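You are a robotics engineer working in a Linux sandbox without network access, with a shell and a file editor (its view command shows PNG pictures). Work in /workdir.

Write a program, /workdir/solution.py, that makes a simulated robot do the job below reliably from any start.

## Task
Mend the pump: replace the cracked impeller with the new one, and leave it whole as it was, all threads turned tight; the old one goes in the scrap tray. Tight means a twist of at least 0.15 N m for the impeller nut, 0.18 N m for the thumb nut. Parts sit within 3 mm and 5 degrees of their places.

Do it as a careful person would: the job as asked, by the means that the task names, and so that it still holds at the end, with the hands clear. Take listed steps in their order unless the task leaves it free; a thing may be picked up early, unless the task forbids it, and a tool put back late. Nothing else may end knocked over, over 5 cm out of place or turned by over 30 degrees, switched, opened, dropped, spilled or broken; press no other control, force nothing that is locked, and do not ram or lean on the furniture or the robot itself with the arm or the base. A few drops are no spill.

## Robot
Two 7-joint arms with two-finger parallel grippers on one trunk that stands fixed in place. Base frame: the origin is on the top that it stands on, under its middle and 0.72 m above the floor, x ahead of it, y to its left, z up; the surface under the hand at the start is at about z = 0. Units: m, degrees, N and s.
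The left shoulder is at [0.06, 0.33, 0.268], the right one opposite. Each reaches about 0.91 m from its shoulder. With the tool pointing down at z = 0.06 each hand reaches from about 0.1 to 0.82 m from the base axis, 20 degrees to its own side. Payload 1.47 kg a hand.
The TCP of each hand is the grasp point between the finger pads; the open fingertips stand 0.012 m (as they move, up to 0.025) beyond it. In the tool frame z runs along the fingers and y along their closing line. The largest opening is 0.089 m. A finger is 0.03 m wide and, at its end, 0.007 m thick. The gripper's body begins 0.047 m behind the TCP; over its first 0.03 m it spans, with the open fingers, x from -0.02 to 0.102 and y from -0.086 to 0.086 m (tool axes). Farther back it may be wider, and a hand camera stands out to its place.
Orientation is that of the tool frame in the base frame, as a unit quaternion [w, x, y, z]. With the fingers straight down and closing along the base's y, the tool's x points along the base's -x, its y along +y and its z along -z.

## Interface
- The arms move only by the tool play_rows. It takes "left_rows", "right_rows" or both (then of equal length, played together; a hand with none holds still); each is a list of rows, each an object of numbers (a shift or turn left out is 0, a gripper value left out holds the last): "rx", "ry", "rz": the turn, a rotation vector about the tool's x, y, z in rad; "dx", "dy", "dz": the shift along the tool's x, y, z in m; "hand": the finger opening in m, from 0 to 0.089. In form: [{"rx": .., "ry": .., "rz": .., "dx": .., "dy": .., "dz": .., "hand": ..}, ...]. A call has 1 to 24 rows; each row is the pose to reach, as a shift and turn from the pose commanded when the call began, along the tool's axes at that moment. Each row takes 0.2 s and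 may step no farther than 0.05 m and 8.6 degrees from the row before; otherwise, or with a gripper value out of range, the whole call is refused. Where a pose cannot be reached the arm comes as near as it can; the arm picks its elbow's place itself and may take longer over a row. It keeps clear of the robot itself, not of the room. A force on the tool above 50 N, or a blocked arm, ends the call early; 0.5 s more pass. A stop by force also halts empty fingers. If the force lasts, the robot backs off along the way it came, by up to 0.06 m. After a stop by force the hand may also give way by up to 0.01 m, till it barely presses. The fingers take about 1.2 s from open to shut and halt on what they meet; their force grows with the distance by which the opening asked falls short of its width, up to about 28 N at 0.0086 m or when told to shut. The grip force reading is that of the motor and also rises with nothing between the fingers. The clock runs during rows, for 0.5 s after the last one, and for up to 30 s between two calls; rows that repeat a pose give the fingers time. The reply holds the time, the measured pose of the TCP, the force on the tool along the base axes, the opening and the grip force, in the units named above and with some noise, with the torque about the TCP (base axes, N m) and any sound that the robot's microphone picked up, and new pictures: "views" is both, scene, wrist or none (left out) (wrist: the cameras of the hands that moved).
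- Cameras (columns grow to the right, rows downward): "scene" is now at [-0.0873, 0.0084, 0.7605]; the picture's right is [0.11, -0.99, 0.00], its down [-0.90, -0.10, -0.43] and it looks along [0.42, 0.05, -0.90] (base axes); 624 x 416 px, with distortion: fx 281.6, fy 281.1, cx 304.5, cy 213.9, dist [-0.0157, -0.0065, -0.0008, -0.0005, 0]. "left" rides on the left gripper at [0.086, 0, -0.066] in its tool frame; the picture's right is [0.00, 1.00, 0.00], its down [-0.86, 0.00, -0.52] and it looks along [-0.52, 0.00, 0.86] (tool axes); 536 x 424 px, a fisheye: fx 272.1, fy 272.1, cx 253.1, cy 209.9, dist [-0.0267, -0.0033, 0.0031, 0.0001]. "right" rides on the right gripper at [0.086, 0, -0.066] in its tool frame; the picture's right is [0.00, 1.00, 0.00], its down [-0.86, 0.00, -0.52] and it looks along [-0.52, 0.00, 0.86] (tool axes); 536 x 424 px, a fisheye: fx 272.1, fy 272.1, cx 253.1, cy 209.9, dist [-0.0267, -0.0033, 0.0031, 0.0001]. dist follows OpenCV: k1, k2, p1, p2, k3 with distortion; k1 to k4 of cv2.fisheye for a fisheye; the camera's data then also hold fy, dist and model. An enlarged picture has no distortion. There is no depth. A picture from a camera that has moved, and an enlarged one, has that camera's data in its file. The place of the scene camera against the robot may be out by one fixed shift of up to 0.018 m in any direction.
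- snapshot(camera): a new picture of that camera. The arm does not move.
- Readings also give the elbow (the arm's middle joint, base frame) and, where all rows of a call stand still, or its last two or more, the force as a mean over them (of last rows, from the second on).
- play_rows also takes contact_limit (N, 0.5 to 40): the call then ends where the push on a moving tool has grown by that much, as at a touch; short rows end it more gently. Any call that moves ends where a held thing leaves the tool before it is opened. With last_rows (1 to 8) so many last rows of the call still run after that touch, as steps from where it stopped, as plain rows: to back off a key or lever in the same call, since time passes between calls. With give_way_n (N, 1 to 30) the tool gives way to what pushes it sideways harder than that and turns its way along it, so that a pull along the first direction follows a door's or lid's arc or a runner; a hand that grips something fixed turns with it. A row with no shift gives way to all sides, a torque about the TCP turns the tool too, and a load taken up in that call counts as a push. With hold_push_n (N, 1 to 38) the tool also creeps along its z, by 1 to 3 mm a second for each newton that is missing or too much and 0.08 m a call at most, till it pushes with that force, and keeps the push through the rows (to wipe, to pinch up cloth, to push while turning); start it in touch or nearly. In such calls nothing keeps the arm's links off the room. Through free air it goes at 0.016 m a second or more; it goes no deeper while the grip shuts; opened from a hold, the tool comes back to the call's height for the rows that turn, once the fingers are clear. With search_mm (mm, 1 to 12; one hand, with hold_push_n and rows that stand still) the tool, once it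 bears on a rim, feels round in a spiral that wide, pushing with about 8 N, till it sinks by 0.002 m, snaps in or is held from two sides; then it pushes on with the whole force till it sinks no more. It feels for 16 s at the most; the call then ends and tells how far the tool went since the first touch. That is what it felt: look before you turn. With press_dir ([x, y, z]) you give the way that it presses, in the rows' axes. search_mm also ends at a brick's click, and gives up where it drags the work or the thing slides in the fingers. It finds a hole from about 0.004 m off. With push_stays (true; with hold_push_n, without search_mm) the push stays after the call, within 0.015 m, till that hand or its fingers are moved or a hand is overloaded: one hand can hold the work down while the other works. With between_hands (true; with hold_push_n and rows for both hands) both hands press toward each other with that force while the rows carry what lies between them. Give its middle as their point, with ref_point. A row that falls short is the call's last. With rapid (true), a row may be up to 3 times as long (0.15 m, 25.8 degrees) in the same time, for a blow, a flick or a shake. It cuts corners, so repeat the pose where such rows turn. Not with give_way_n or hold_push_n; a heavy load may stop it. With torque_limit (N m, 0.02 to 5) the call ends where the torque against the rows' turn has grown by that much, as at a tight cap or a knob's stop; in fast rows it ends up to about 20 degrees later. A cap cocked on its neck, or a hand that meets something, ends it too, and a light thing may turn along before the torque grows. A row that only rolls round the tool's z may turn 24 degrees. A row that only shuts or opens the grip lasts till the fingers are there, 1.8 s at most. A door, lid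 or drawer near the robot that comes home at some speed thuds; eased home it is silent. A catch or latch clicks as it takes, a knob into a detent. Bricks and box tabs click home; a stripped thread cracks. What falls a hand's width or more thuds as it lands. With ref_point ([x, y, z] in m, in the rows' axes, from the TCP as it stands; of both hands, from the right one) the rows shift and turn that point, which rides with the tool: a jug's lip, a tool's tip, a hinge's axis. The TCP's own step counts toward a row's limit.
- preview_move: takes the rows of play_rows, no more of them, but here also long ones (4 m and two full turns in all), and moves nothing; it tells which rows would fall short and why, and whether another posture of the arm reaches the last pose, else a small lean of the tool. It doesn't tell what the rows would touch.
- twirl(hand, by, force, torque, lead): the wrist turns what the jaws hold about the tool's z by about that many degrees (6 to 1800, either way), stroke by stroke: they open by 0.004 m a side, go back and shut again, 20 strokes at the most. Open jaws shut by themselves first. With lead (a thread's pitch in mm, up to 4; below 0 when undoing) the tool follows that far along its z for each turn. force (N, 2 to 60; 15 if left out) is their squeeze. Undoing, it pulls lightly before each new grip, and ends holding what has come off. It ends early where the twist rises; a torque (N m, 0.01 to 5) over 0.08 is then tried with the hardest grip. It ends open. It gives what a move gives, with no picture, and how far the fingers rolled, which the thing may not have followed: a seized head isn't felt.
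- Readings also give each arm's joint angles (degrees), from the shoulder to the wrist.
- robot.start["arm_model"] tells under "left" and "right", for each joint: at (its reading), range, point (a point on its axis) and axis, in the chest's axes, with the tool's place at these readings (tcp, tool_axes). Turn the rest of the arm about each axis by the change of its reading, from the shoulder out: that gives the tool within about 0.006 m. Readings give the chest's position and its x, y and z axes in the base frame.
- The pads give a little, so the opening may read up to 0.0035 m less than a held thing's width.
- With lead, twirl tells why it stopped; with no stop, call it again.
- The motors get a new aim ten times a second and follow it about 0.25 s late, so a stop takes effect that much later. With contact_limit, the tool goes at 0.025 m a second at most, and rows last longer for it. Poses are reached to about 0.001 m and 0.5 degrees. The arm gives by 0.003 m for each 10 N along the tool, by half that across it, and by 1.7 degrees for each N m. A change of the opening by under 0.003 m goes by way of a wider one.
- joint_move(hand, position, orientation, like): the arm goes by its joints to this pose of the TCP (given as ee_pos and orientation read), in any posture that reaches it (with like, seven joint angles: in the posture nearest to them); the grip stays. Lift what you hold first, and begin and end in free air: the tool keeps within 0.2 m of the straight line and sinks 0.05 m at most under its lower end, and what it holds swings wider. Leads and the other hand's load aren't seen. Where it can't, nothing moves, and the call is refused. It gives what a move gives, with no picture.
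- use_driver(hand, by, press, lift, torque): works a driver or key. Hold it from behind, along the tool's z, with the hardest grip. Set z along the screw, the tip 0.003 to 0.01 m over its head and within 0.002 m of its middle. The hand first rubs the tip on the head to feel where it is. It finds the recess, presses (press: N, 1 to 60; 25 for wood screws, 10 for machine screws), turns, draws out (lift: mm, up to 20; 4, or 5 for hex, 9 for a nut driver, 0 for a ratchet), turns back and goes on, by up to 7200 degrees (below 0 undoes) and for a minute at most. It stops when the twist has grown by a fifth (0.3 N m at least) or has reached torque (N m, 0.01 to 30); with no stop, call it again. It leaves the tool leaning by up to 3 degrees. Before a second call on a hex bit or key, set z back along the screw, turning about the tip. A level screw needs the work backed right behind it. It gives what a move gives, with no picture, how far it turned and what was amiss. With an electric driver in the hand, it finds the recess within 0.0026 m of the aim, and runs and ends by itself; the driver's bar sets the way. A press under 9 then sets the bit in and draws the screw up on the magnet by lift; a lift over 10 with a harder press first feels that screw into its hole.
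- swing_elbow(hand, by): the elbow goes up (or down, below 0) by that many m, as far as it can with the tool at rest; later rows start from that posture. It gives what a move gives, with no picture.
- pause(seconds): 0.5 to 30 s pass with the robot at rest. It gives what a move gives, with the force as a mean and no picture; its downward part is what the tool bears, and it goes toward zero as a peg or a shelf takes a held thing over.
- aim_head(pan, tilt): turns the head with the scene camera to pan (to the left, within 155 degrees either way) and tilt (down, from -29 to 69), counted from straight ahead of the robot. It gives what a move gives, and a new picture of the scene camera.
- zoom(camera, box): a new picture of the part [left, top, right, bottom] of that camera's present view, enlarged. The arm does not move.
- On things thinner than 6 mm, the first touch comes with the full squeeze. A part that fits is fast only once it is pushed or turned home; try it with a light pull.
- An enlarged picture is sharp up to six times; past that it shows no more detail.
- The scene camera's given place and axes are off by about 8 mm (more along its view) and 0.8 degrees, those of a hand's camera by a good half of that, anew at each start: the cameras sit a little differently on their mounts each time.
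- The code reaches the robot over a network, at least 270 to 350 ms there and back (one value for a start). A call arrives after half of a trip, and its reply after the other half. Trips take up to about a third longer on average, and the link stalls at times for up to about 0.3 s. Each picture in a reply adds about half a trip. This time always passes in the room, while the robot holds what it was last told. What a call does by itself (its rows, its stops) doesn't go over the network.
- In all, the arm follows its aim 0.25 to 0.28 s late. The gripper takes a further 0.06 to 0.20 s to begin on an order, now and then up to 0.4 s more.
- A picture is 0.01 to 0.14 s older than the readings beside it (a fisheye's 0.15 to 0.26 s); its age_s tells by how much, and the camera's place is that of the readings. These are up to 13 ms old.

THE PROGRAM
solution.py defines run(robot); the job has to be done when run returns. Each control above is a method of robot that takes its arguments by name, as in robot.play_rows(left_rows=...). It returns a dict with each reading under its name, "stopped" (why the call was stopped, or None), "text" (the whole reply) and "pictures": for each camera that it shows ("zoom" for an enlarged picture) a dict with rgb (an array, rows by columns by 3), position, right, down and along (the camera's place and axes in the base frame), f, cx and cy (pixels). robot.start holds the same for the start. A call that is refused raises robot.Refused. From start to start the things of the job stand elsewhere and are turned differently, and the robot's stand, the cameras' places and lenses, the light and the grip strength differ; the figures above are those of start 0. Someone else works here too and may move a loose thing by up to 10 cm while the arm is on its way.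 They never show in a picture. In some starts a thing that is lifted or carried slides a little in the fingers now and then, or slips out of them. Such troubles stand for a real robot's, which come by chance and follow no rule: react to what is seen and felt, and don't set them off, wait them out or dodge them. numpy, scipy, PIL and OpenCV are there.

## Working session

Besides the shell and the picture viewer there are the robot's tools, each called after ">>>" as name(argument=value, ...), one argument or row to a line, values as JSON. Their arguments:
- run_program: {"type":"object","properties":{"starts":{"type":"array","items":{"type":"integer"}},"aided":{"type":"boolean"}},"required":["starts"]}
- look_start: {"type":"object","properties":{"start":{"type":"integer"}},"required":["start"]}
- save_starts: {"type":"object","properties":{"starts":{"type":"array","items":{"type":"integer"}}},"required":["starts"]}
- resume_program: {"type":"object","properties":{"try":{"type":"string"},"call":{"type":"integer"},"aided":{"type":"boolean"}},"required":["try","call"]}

Start 0 reads:
time_s: 0.0
left_ee_pos: [0.3198, 0.3344, 0.4373]
left_orientation: [0.0, 0.0, 1.0, 0.0]
left_ft_force: [0.3, -0.3, 0.6]
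left_ft_torque: [0.0, 0.02, -0.01]
left_finger_gap: 0.0887
left_gripper_force: 0.1
left_joint angles: [71.3, -53.1, -31.3, 111.7, -27.1, 114.3, -140.7]
left_elbow: [0.0213, 0.5372, 0.4781]
right_ee_pos: [0.3839, 0.0761, 0.3435]
right_orientation: [0.0, 0.0, 1.0, 0.0]
right_ft_force: [-0.4, 0.1, 0.4]
right_ft_torque: [-0.02, 0.0, 0.0]
right_finger_gap: 0.0888
right_gripper_force: 0.0
right_joint angles: [47.4, 8.4, 4.4, 87.8, -0.7, 83.8, -128.1]
right_elbow: [0.1234, -0.2578, 0.5486]
chest position: [0.0001, -0.0, 0.2681]
chest axes: [[1.0, 0.0, 0.0], [0.0, 1.0, 0.0], [0.0, 0.0, 1.0]]
head pan, tilt: [6.6, 64.7]
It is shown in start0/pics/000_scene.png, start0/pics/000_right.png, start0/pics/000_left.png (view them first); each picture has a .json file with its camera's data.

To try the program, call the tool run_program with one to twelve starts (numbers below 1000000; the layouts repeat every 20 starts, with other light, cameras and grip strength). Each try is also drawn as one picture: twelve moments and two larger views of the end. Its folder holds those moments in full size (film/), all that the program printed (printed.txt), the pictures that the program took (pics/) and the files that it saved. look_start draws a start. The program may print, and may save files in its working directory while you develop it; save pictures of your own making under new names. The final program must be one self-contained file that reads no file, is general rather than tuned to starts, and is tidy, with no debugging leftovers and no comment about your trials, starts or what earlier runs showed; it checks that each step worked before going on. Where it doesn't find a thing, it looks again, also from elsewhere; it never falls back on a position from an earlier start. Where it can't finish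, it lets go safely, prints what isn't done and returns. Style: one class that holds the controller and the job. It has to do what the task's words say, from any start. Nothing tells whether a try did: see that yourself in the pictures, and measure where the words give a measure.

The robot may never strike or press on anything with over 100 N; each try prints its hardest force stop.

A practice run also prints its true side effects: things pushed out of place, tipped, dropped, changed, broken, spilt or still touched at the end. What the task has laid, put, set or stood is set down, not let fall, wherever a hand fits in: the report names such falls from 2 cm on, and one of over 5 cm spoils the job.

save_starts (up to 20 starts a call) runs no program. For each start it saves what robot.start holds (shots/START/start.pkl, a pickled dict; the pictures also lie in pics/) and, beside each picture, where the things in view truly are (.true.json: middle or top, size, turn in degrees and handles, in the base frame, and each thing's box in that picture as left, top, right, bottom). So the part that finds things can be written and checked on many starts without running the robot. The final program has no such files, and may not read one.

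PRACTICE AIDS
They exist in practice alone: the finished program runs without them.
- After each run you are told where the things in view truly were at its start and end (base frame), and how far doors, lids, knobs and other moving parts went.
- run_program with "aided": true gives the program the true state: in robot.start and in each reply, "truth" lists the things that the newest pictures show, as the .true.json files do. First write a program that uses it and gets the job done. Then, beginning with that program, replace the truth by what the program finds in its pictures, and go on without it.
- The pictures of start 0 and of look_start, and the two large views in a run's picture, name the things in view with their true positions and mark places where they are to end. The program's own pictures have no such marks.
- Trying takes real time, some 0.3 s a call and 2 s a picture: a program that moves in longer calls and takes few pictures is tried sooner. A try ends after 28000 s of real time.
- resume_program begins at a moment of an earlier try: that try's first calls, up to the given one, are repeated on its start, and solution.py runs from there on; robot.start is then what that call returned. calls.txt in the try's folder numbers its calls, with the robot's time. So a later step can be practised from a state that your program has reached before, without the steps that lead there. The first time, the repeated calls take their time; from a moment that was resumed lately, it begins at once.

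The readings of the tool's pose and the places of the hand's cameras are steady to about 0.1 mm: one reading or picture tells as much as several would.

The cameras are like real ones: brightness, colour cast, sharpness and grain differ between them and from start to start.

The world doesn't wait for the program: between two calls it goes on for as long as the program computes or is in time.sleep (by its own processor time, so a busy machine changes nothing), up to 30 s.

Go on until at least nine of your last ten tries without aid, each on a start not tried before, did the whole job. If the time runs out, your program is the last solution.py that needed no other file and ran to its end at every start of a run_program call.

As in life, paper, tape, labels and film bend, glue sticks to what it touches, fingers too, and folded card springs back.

```bash
cd /workdir; ls -laR . | head -50; cat start0/pics/*.json; nproc; free -g; python3 -c "import cv2, scipy, numpy; print(cv2.__version__, scipy.__version__, numpy.__version__)"; pip list 2>/dev/null
```

```text
.:
total 16
drwxr-xr-x  4 agent agent 4096 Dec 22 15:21 .
drwxr-xr-x 22 root  root  4096 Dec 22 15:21 ..
drwxr-xr-x  2 agent agent 4096 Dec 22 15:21 pics
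drwxr-xr-x  3 agent agent 4096 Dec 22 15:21 start0

./pics:
total 8
drwxr-xr-x 2 agent agent 4096 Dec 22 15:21 .
drwxr-xr-x 4 agent agent 4096 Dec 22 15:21 ..

./start0:
total 12
drwxr-xr-x 3 agent agent 4096 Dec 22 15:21 .
drwxr-xr-x 4 agent agent 4096 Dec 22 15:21 ..
drwxr-xr-x 2 agent agent 4096 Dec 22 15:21 pics

./start0/pics:
total 900
drwxr-xr-x 2 agent agent   4096 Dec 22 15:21 .
drwxr-xr-x 3 agent agent   4096 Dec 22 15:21 ..
-rw-r--r-- 1 agent agent    270 Jan  1  1970 000_left.json
-rw-r--r-- 1 agent agent 293486 Jan  1  1970 000_left.png
-rw-r--r-- 1 agent agent    271 Jan  1  1970 000_right.json
-rw-r--r-- 1 agent agent 284226 Jan  1  1970 000_right.png
-rw-r--r-- 1 agent agent    279 Jan  1  1970 000_scene.json
-rw-r--r-- 1 agent agent 316046 Jan  1  1970 000_scene.png
{"position": [0.2338, 0.3354, 0.5021], "right": [0.0003, 1.0, 0.0025], "down": [0.8552, -0.0016, 0.5183], "along": [0.5183, 0.002, -0.8552], "f": 272.1, "cx": 253.1, "cy": 209.9, "fy": 272.1, "dist": [-0.0267, -0.0033, 0.0031, 0.0001], "model": "fisheye", "age_s": 0.22}{"position": [0.2982, 0.0763, 0.4104], "right": [0.0001, 1.0, 0.0024], "down": [0.8551, -0.0013, 0.5185], "along": [0.5185, 0.002, -0.8551], "f": 272.1, "cx": 253.1, "cy": 209.9, "fy": 272.1, "dist": [-0.0267, -0.0033, 0.0031, 0.0001], "model": "fisheye", "age_s": 0.187}{"position": [-0.0873, 0.0084, 0.7605], "right": [0.1145, -0.9934, 0.0], "down": [-0.8984, -0.1035, -0.4268], "along": [0.424, 0.0489, -0.9043], "f": 281.6, "cx": 304.5, "cy": 213.9, "fy": 281.1, "dist": [-0.0157, -0.0065, -0.0008, -0.0005, 0], "model": "radial", "age_s": 0.041}2
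               total        used        free      shared  buff/cache   available
Mem:               3           0           3           0           0           3
Swap:              0           0           0
4.12.0 1.16.1 2.3.5
```

View /workdir/start0/pics/000_scene.png

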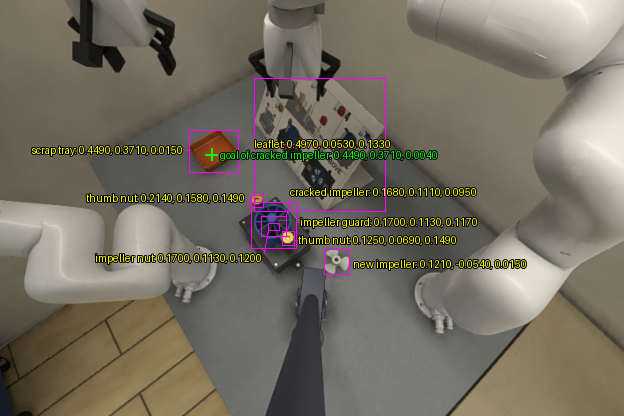

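View /workdir/start0/pics/000_right.png

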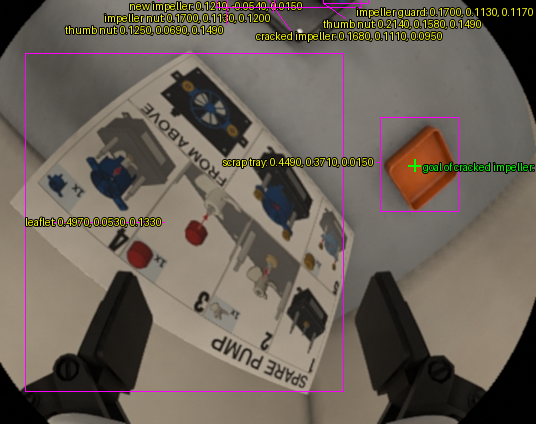

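View /workdir/start0/pics/000_left.png

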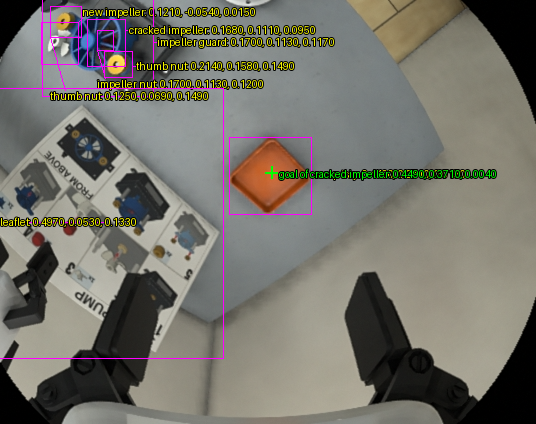

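>>> save_starts(
  starts=[0,1,2,3,4,5,6,7,8,9,10,11,12,13,14,15,16,17,18,19],
)

```text
shots/0: start.pkl, pics/000_scene.true.json, pics/000_right.true.json, pics/000_left.true.json
shots/1: start.pkl, pics/000_scene.true.json, pics/000_right.true.json, pics/000_left.true.json
shots/2: start.pkl, pics/000_scene.true.json, pics/000_right.true.json, pics/000_left.true.json
shots/3: start.pkl, pics/000_scene.true.json, pics/000_right.true.json, pics/000_left.true.json
shots/4: start.pkl, pics/000_scene.true.json, pics/000_right.true.json, pics/000_left.true.json
shots/5: start.pkl, pics/000_scene.true.json, pics/000_right.true.json, pics/000_left.true.json
shots/6: start.pkl, pics/000_scene.true.json, pics/000_right.true.json, pics/000_left.true.json
shots/7: start.pkl, pics/000_scene.true.json, pics/000_right.true.json, pics/000_left.true.json
shots/8: start.pkl, pics/000_scene.true.json, pics/000_right.true.json, pics/000_left.true.json
shots/9: start.pkl, pics/000_scene.true.json, pics/000_right.true.json, pics/000_left.true.json
shots/10: start.pkl, pics/000_scene.true.json, pics/000_right.true.json, pics/000_left.true.json
shots/11: start.pkl, pics/000_scene.true.json, pics/000_right.true.json, pics/000_left.true.json
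shots/12: start.pkl, pics/000_scene.true.json, pics/000_right.true.json, pics/000_left.true.json
shots/13: start.pkl, pics/000_scene.true.json, pics/000_right.true.json, pics/000_left.true.json
shots/14: start.pkl, pics/000_scene.true.json, pics/000_right.true.json, pics/000_left.true.json
shots/15: start.pkl, pics/000_scene.true.json, pics/000_right.true.json, pics/000_left.true.json
shots/16: start.pkl, pics/000_scene.true.json, pics/000_right.true.json, pics/000_left.true.json
shots/17: start.pkl, pics/000_scene.true.json, pics/000_right.true.json, pics/000_left.true.json
shots/18: start.pkl, pics/000_scene.true.json, pics/000_right.true.json, pics/000_left.true.json
shots/19: start.pkl, pics/000_scene.true.json, pics/000_right.true.json, pics/000_left.true.json
```

>>> look_start(
  start=1,
)

```text
time_s: 0.0
left_ee_pos: [0.3311, 0.4624, 0.4102]
left_orientation: [0.0, 0.0, 1.0, 0.0]
left_ft_force: [0.6, 0.8, -0.1]
left_ft_torque: [-0.03, -0.02, 0.01]
left_finger_gap: 0.0887
left_gripper_force: 0.0
left_joint angles: [-54.1, -33.6, 17.8, 115.3, 9.8, 97.0, 142.1]
left_elbow: [0.0017, 0.2213, 0.5366]
right_ee_pos: [0.3869, 0.0609, 0.3349]
right_orientation: [0.0, 0.0, 1.0, 0.0]
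right_ft_force: [-0.5, -1.0, 0.8]
right_ft_torque: [-0.01, 0.01, 0.03]
right_finger_gap: 0.0887
right_gripper_force: 0.0
right_joint angles: [46.0, 6.1, 4.5, 92.0, -0.5, 81.8, -129.5]
right_elbow: [0.1163, -0.2706, 0.5559]
chest position: [0.0, -0.0, 0.268]
chest axes: [[1.0, 0.0, 0.0], [0.0, 1.0, 0.0], [0.0, 0.0, 1.0]]
head pan, tilt: [11.1, 62.0]
pictures: runs/002_start1/pics/000_scene.png, runs/002_start1/pics/000_right.png, runs/002_start1/pics/000_left.png
```

```bash
cd /workdir; ls shots/0 shots/0/pics; cat shots/0/pics/000_scene.true.json; echo; python3 -c "
import pickle
s=pickle.load(open('shots/0/start.pkl','rb'))
for k,v in s.items():
    if k=='pictures':
        for c,p in v.items(): print(c,{a:(b if a!='rgb' else b.shape) for a,b in p.items()})
    else: print(k,':',v)
"
```

```text
shots/0:
pics
start.pkl

shots/0/pics:
000_left.json
000_left.png
000_left.true.json
000_right.json
000_right.png
000_right.true.json
000_scene.json
000_scene.png
000_scene.true.json
{"time_s": 0.0, "things": [{"name": "new impeller", "centre": [0.121, -0.054, 0.015], "size": [0.067, 0.072, 0.03], "yaw": 145.0, "tilt": 0, "foot_top_z": [0.0, 0.03], "box": [324, 249, 349, 274]}, {"name": "impeller guard", "centre": [0.17, 0.113, 0.117], "size": [0.155, 0.09, 0.087], "yaw": -135.0, "tilt": 0, "foot_top_z": [0.073, 0.16], "box": [251, 202, 296, 248]}, {"name": "impeller nut", "centre": [0.17, 0.113, 0.12], "size": [0.025, 0.025, 0.021], "yaw": -135.0, "tilt": 0, "foot_top_z": [0.11, 0.131], "box": [268, 223, 279, 230]}, {"name": "thumb nut", "centre": [0.214, 0.158, 0.149], "size": [0.028, 0.028, 0.019], "yaw": -135.0, "tilt": 0, "foot_top_z": [0.14, 0.159], "box": [251, 195, 263, 207]}, {"name": "thumb nut", "centre": [0.125, 0.069, 0.149], "size": [0.028, 0.028, 0.019], "yaw":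 -135.0, "tilt": 0, "foot_top_z": [0.14, 0.159], "box": [282, 231, 294, 245]}, {"name": "cracked impeller", "centre": [0.168, 0.111, 0.095], "size": [0.067, 0.072, 0.03], "yaw": -135.0, "tilt": 0, "foot_top_z": [0.08, 0.11], "box": [261, 216, 286, 236]}, {"name": "pump scrap", "top": [0.449, 0.371, 0.004], "size": [0.109, 0.114], "yaw": -135.0}, {"name": "leaflet", "centre": [0.497, 0.053, 0.133], "size": [0.42, 0.193, 0.265], "yaw": -139.0, "tilt": 0, "foot_top_z": [0.0, 0.265], "box": [254, 78, 385, 211]}, {"name": "scrap tray", "centre": [0.449, 0.371, 0.015], "size": [0.115, 0.12, 0.03], "yaw": -135.0, "tilt": 0, "foot_top_z": [0.0, 0.03], "box": [189, 130, 238, 172]}]}
stopped : None
text : time_s: 0.0
left_ee_pos: [0.3198, 0.3344, 0.4373]
left_orientation: [0.0, 0.0, 1.0, 0.0]
left_ft_force: [0.3, -0.3, 0.6]
left_ft_torque: [0.0, 0.02, -0.01]
left_finger_gap: 0.0887
left_gripper_force: 0.1
left_joint angles: [71.3, -53.1, -31.3, 111.7, -27.1, 114.3, -140.7]
left_elbow: [0.0213, 0.5372, 0.4781]
right_ee_pos: [0.3839, 0.0761, 0.3435]
right_orientation: [0.0, 0.0, 1.0, 0.0]
right_ft_force: [-0.4, 0.1, 0.4]
right_ft_torque: [-0.02, 0.0, 0.0]
right_finger_gap: 0.0888
right_gripper_force: 0.0
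right_joint angles: [47.4, 8.4, 4.4, 87.8, -0.7, 83.8, -128.1]
right_elbow: [0.1234, -0.2578, 0.5486]
chest position: [0.0001, -0.0, 0.2681]
chest axes: [[1.0, 0.0, 0.0], [0.0, 1.0, 0.0], [0.0, 0.0, 1.0]]
head pan, tilt: [6.6, 64.7]
time_s : 0.0
left_ee_pos : [0.3198, 0.3344, 0.4373]
left_orientation : [0.0, 0.0, 1.0, 0.0]
left_ft_force : [0.3, -0.3, 0.6]
left_ft_torque : [0.0, 0.02, -0.01]
left_finger_gap : 0.0887
left_gripper_force : 0.1
left_joint angles : [71.3, -53.1, -31.3, 111.7, -27.1, 114.3, -140.7]
left_elbow : [0.0213, 0.5372, 0.4781]
right_ee_pos : [0.3839, 0.0761, 0.3435]
right_orientation : [0.0, 0.0, 1.0, 0.0]
right_ft_force : [-0.4, 0.1, 0.4]
right_ft_torque : [-0.02, 0.0, 0.0]
right_finger_gap : 0.0888
right_gripper_force : 0.0
right_joint angles : [47.4, 8.4, 4.4, 87.8, -0.7, 83.8, -128.1]
right_elbow : [0.1234, -0.2578, 0.5486]
chest position : [0.0001, -0.0, 0.2681]
chest axes : [[1.0, 0.0, 0.0], [0.0, 1.0, 0.0], [0.0, 0.0, 1.0]]
head pan, tilt : [6.6, 64.7]
scene {'position': array([-0.0873,  0.0084,  0.7605]), 'right': array([ 0.1145, -0.9934,  0.    ]), 'down': array([-0.8984, -0.1035, -0.4268]), 'along': array([ 0.424 ,  0.0489, -0.9043]), 'f': 281.6, 'cx': 304.5, 'cy': 213.9, 'fy': 281.1, 'dist': array([-0.0157, -0.0065, -0.0008, -0.0005,  0.    ]), 'model': 'radial', 'age_s': 0.041, 'rgb': (416, 624, 3)}
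right {'position': array([0.2982, 0.0763, 0.4104]), 'right': array([1.0e-04, 1.0e+00, 2.4e-03]), 'down': array([ 0.8551, -0.0013,  0.5185]), 'along': array([ 0.5185,  0.002 , -0.8551]), 'f': 272.1, 'cx': 253.1, 'cy': 209.9, 'fy': 272.1, 'dist': array([-0.0267, -0.0033,  0.0031,  0.0001]), 'model': 'fisheye', 'age_s': 0.187, 'rgb': (424, 536, 3)}
left {'position': array([0.2338, 0.3354, 0.5021]), 'right': array([3.0e-04, 1.0e+00, 2.5e-03]), 'down': array([ 0.8552, -0.0016,  0.5183]), 'along': array([ 0.5183,  0.002 , -0.8552]), 'f': 272.1, 'cx': 253.1, 'cy': 209.9, 'fy': 272.1, 'dist': array([-0.0267, -0.0033,  0.0031,  0.0001]), 'model': 'fisheye', 'age_s': 0.22, 'rgb': (424, 536, 3)}
arm_model : {'left': {'at': [71.27, -53.07, -31.27, 111.74, -27.1, 114.35, -140.68], 'range': [[-175.0, 175.0], [-116.0, 118.0], [-175.0, 175.0], [-3.0, 181.0], [-175.0, 175.0], [-95.0, 178.0], [-175.0, 175.0]], 'point': [[0.06, 0.33, 0.0], [0.06, 0.33, 0.0], [-0.0152, 0.5518, 0.1761], [0.0193, 0.535, 0.212], [0.261, 0.3826, 0.416], [0.261, 0.3826, 0.416], [0.3198, 0.3345, 0.319]], 'axis': [[0.0, 0.0, -1.0], [0.947, 0.3211, 0.0], [0.2567, -0.757, -0.6008], [0.7093, 0.5698, -0.4149], [-0.7049, 0.5773, -0.4121], [0.6336, 0.7737, 0.0001], [0.0, -0.0001, 1.0]], 'slides': [False, False, False, False, False, False, False], 'tcp': [0.3198, 0.3345, 0.1692], 'tool_axes': [[-1.0, 0.0, 0.0], [0.0, 1.0, 0.0001], [0.0, 0.0001, -1.0]]}, 'right': {'at': [47.43, 8.4, 4.44, 87.82, -0.66, 83.81, -128.11], 'range': [[-175.0, 175.0], [-116.0, 118.0], [-175.0, 175.0], [-3.0, 181.0], [-175.0, 175.0], [-95.0, 178.0], [-175.0, 175.0]], 'point': [[0.06, -0.33, 0.0], [0.06, -0.33, 0.0], [0.089, -0.2985, 0.2899], [0.121, -0.2576, 0.2822], [0.337, 0.0163, 0.3224], [0.337, 0.0163, 0.3224], [0.3839, 0.0761, 0.2254]], 'axis':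 [[0.0, 0.0, 1.0], [-0.7364, 0.6765, 0.0], [0.0988, 0.1076, 0.9893], [-0.786, 0.6182, 0.0113], [0.6136, 0.7822, -0.1078], [-0.7868, 0.6172, -0.0001], [0.0001, 0.0, -1.0]], 'slides': [False, False, False, False, False, False, False], 'tcp': [0.3839, 0.0761, 0.0756], 'tool_axes': [[-1.0, 0.0, -0.0001], [0.0, 1.0, 0.0], [0.0001, 0.0, -1.0]]}}
```

```bash
cd /workdir; python3 -c "
import cv2,numpy as np
for b in range(2):
  ims=[cv2.imread(f'shots/{i}/pics/000_scene.png') for i in range(b*10,b*10+10)]
  for i,m in enumerate(ims): cv2.putText(m,str(b*10+i),(5,25),0,1,(0,255,255),2)
  ims+= [ims[0]*0]*2
  cv2.imwrite(f'pics/m{b}.png',np.vstack([np.hstack(ims[r*3:r*3+3]) for r in range(4)]))
"
```

```text
(no output)
```

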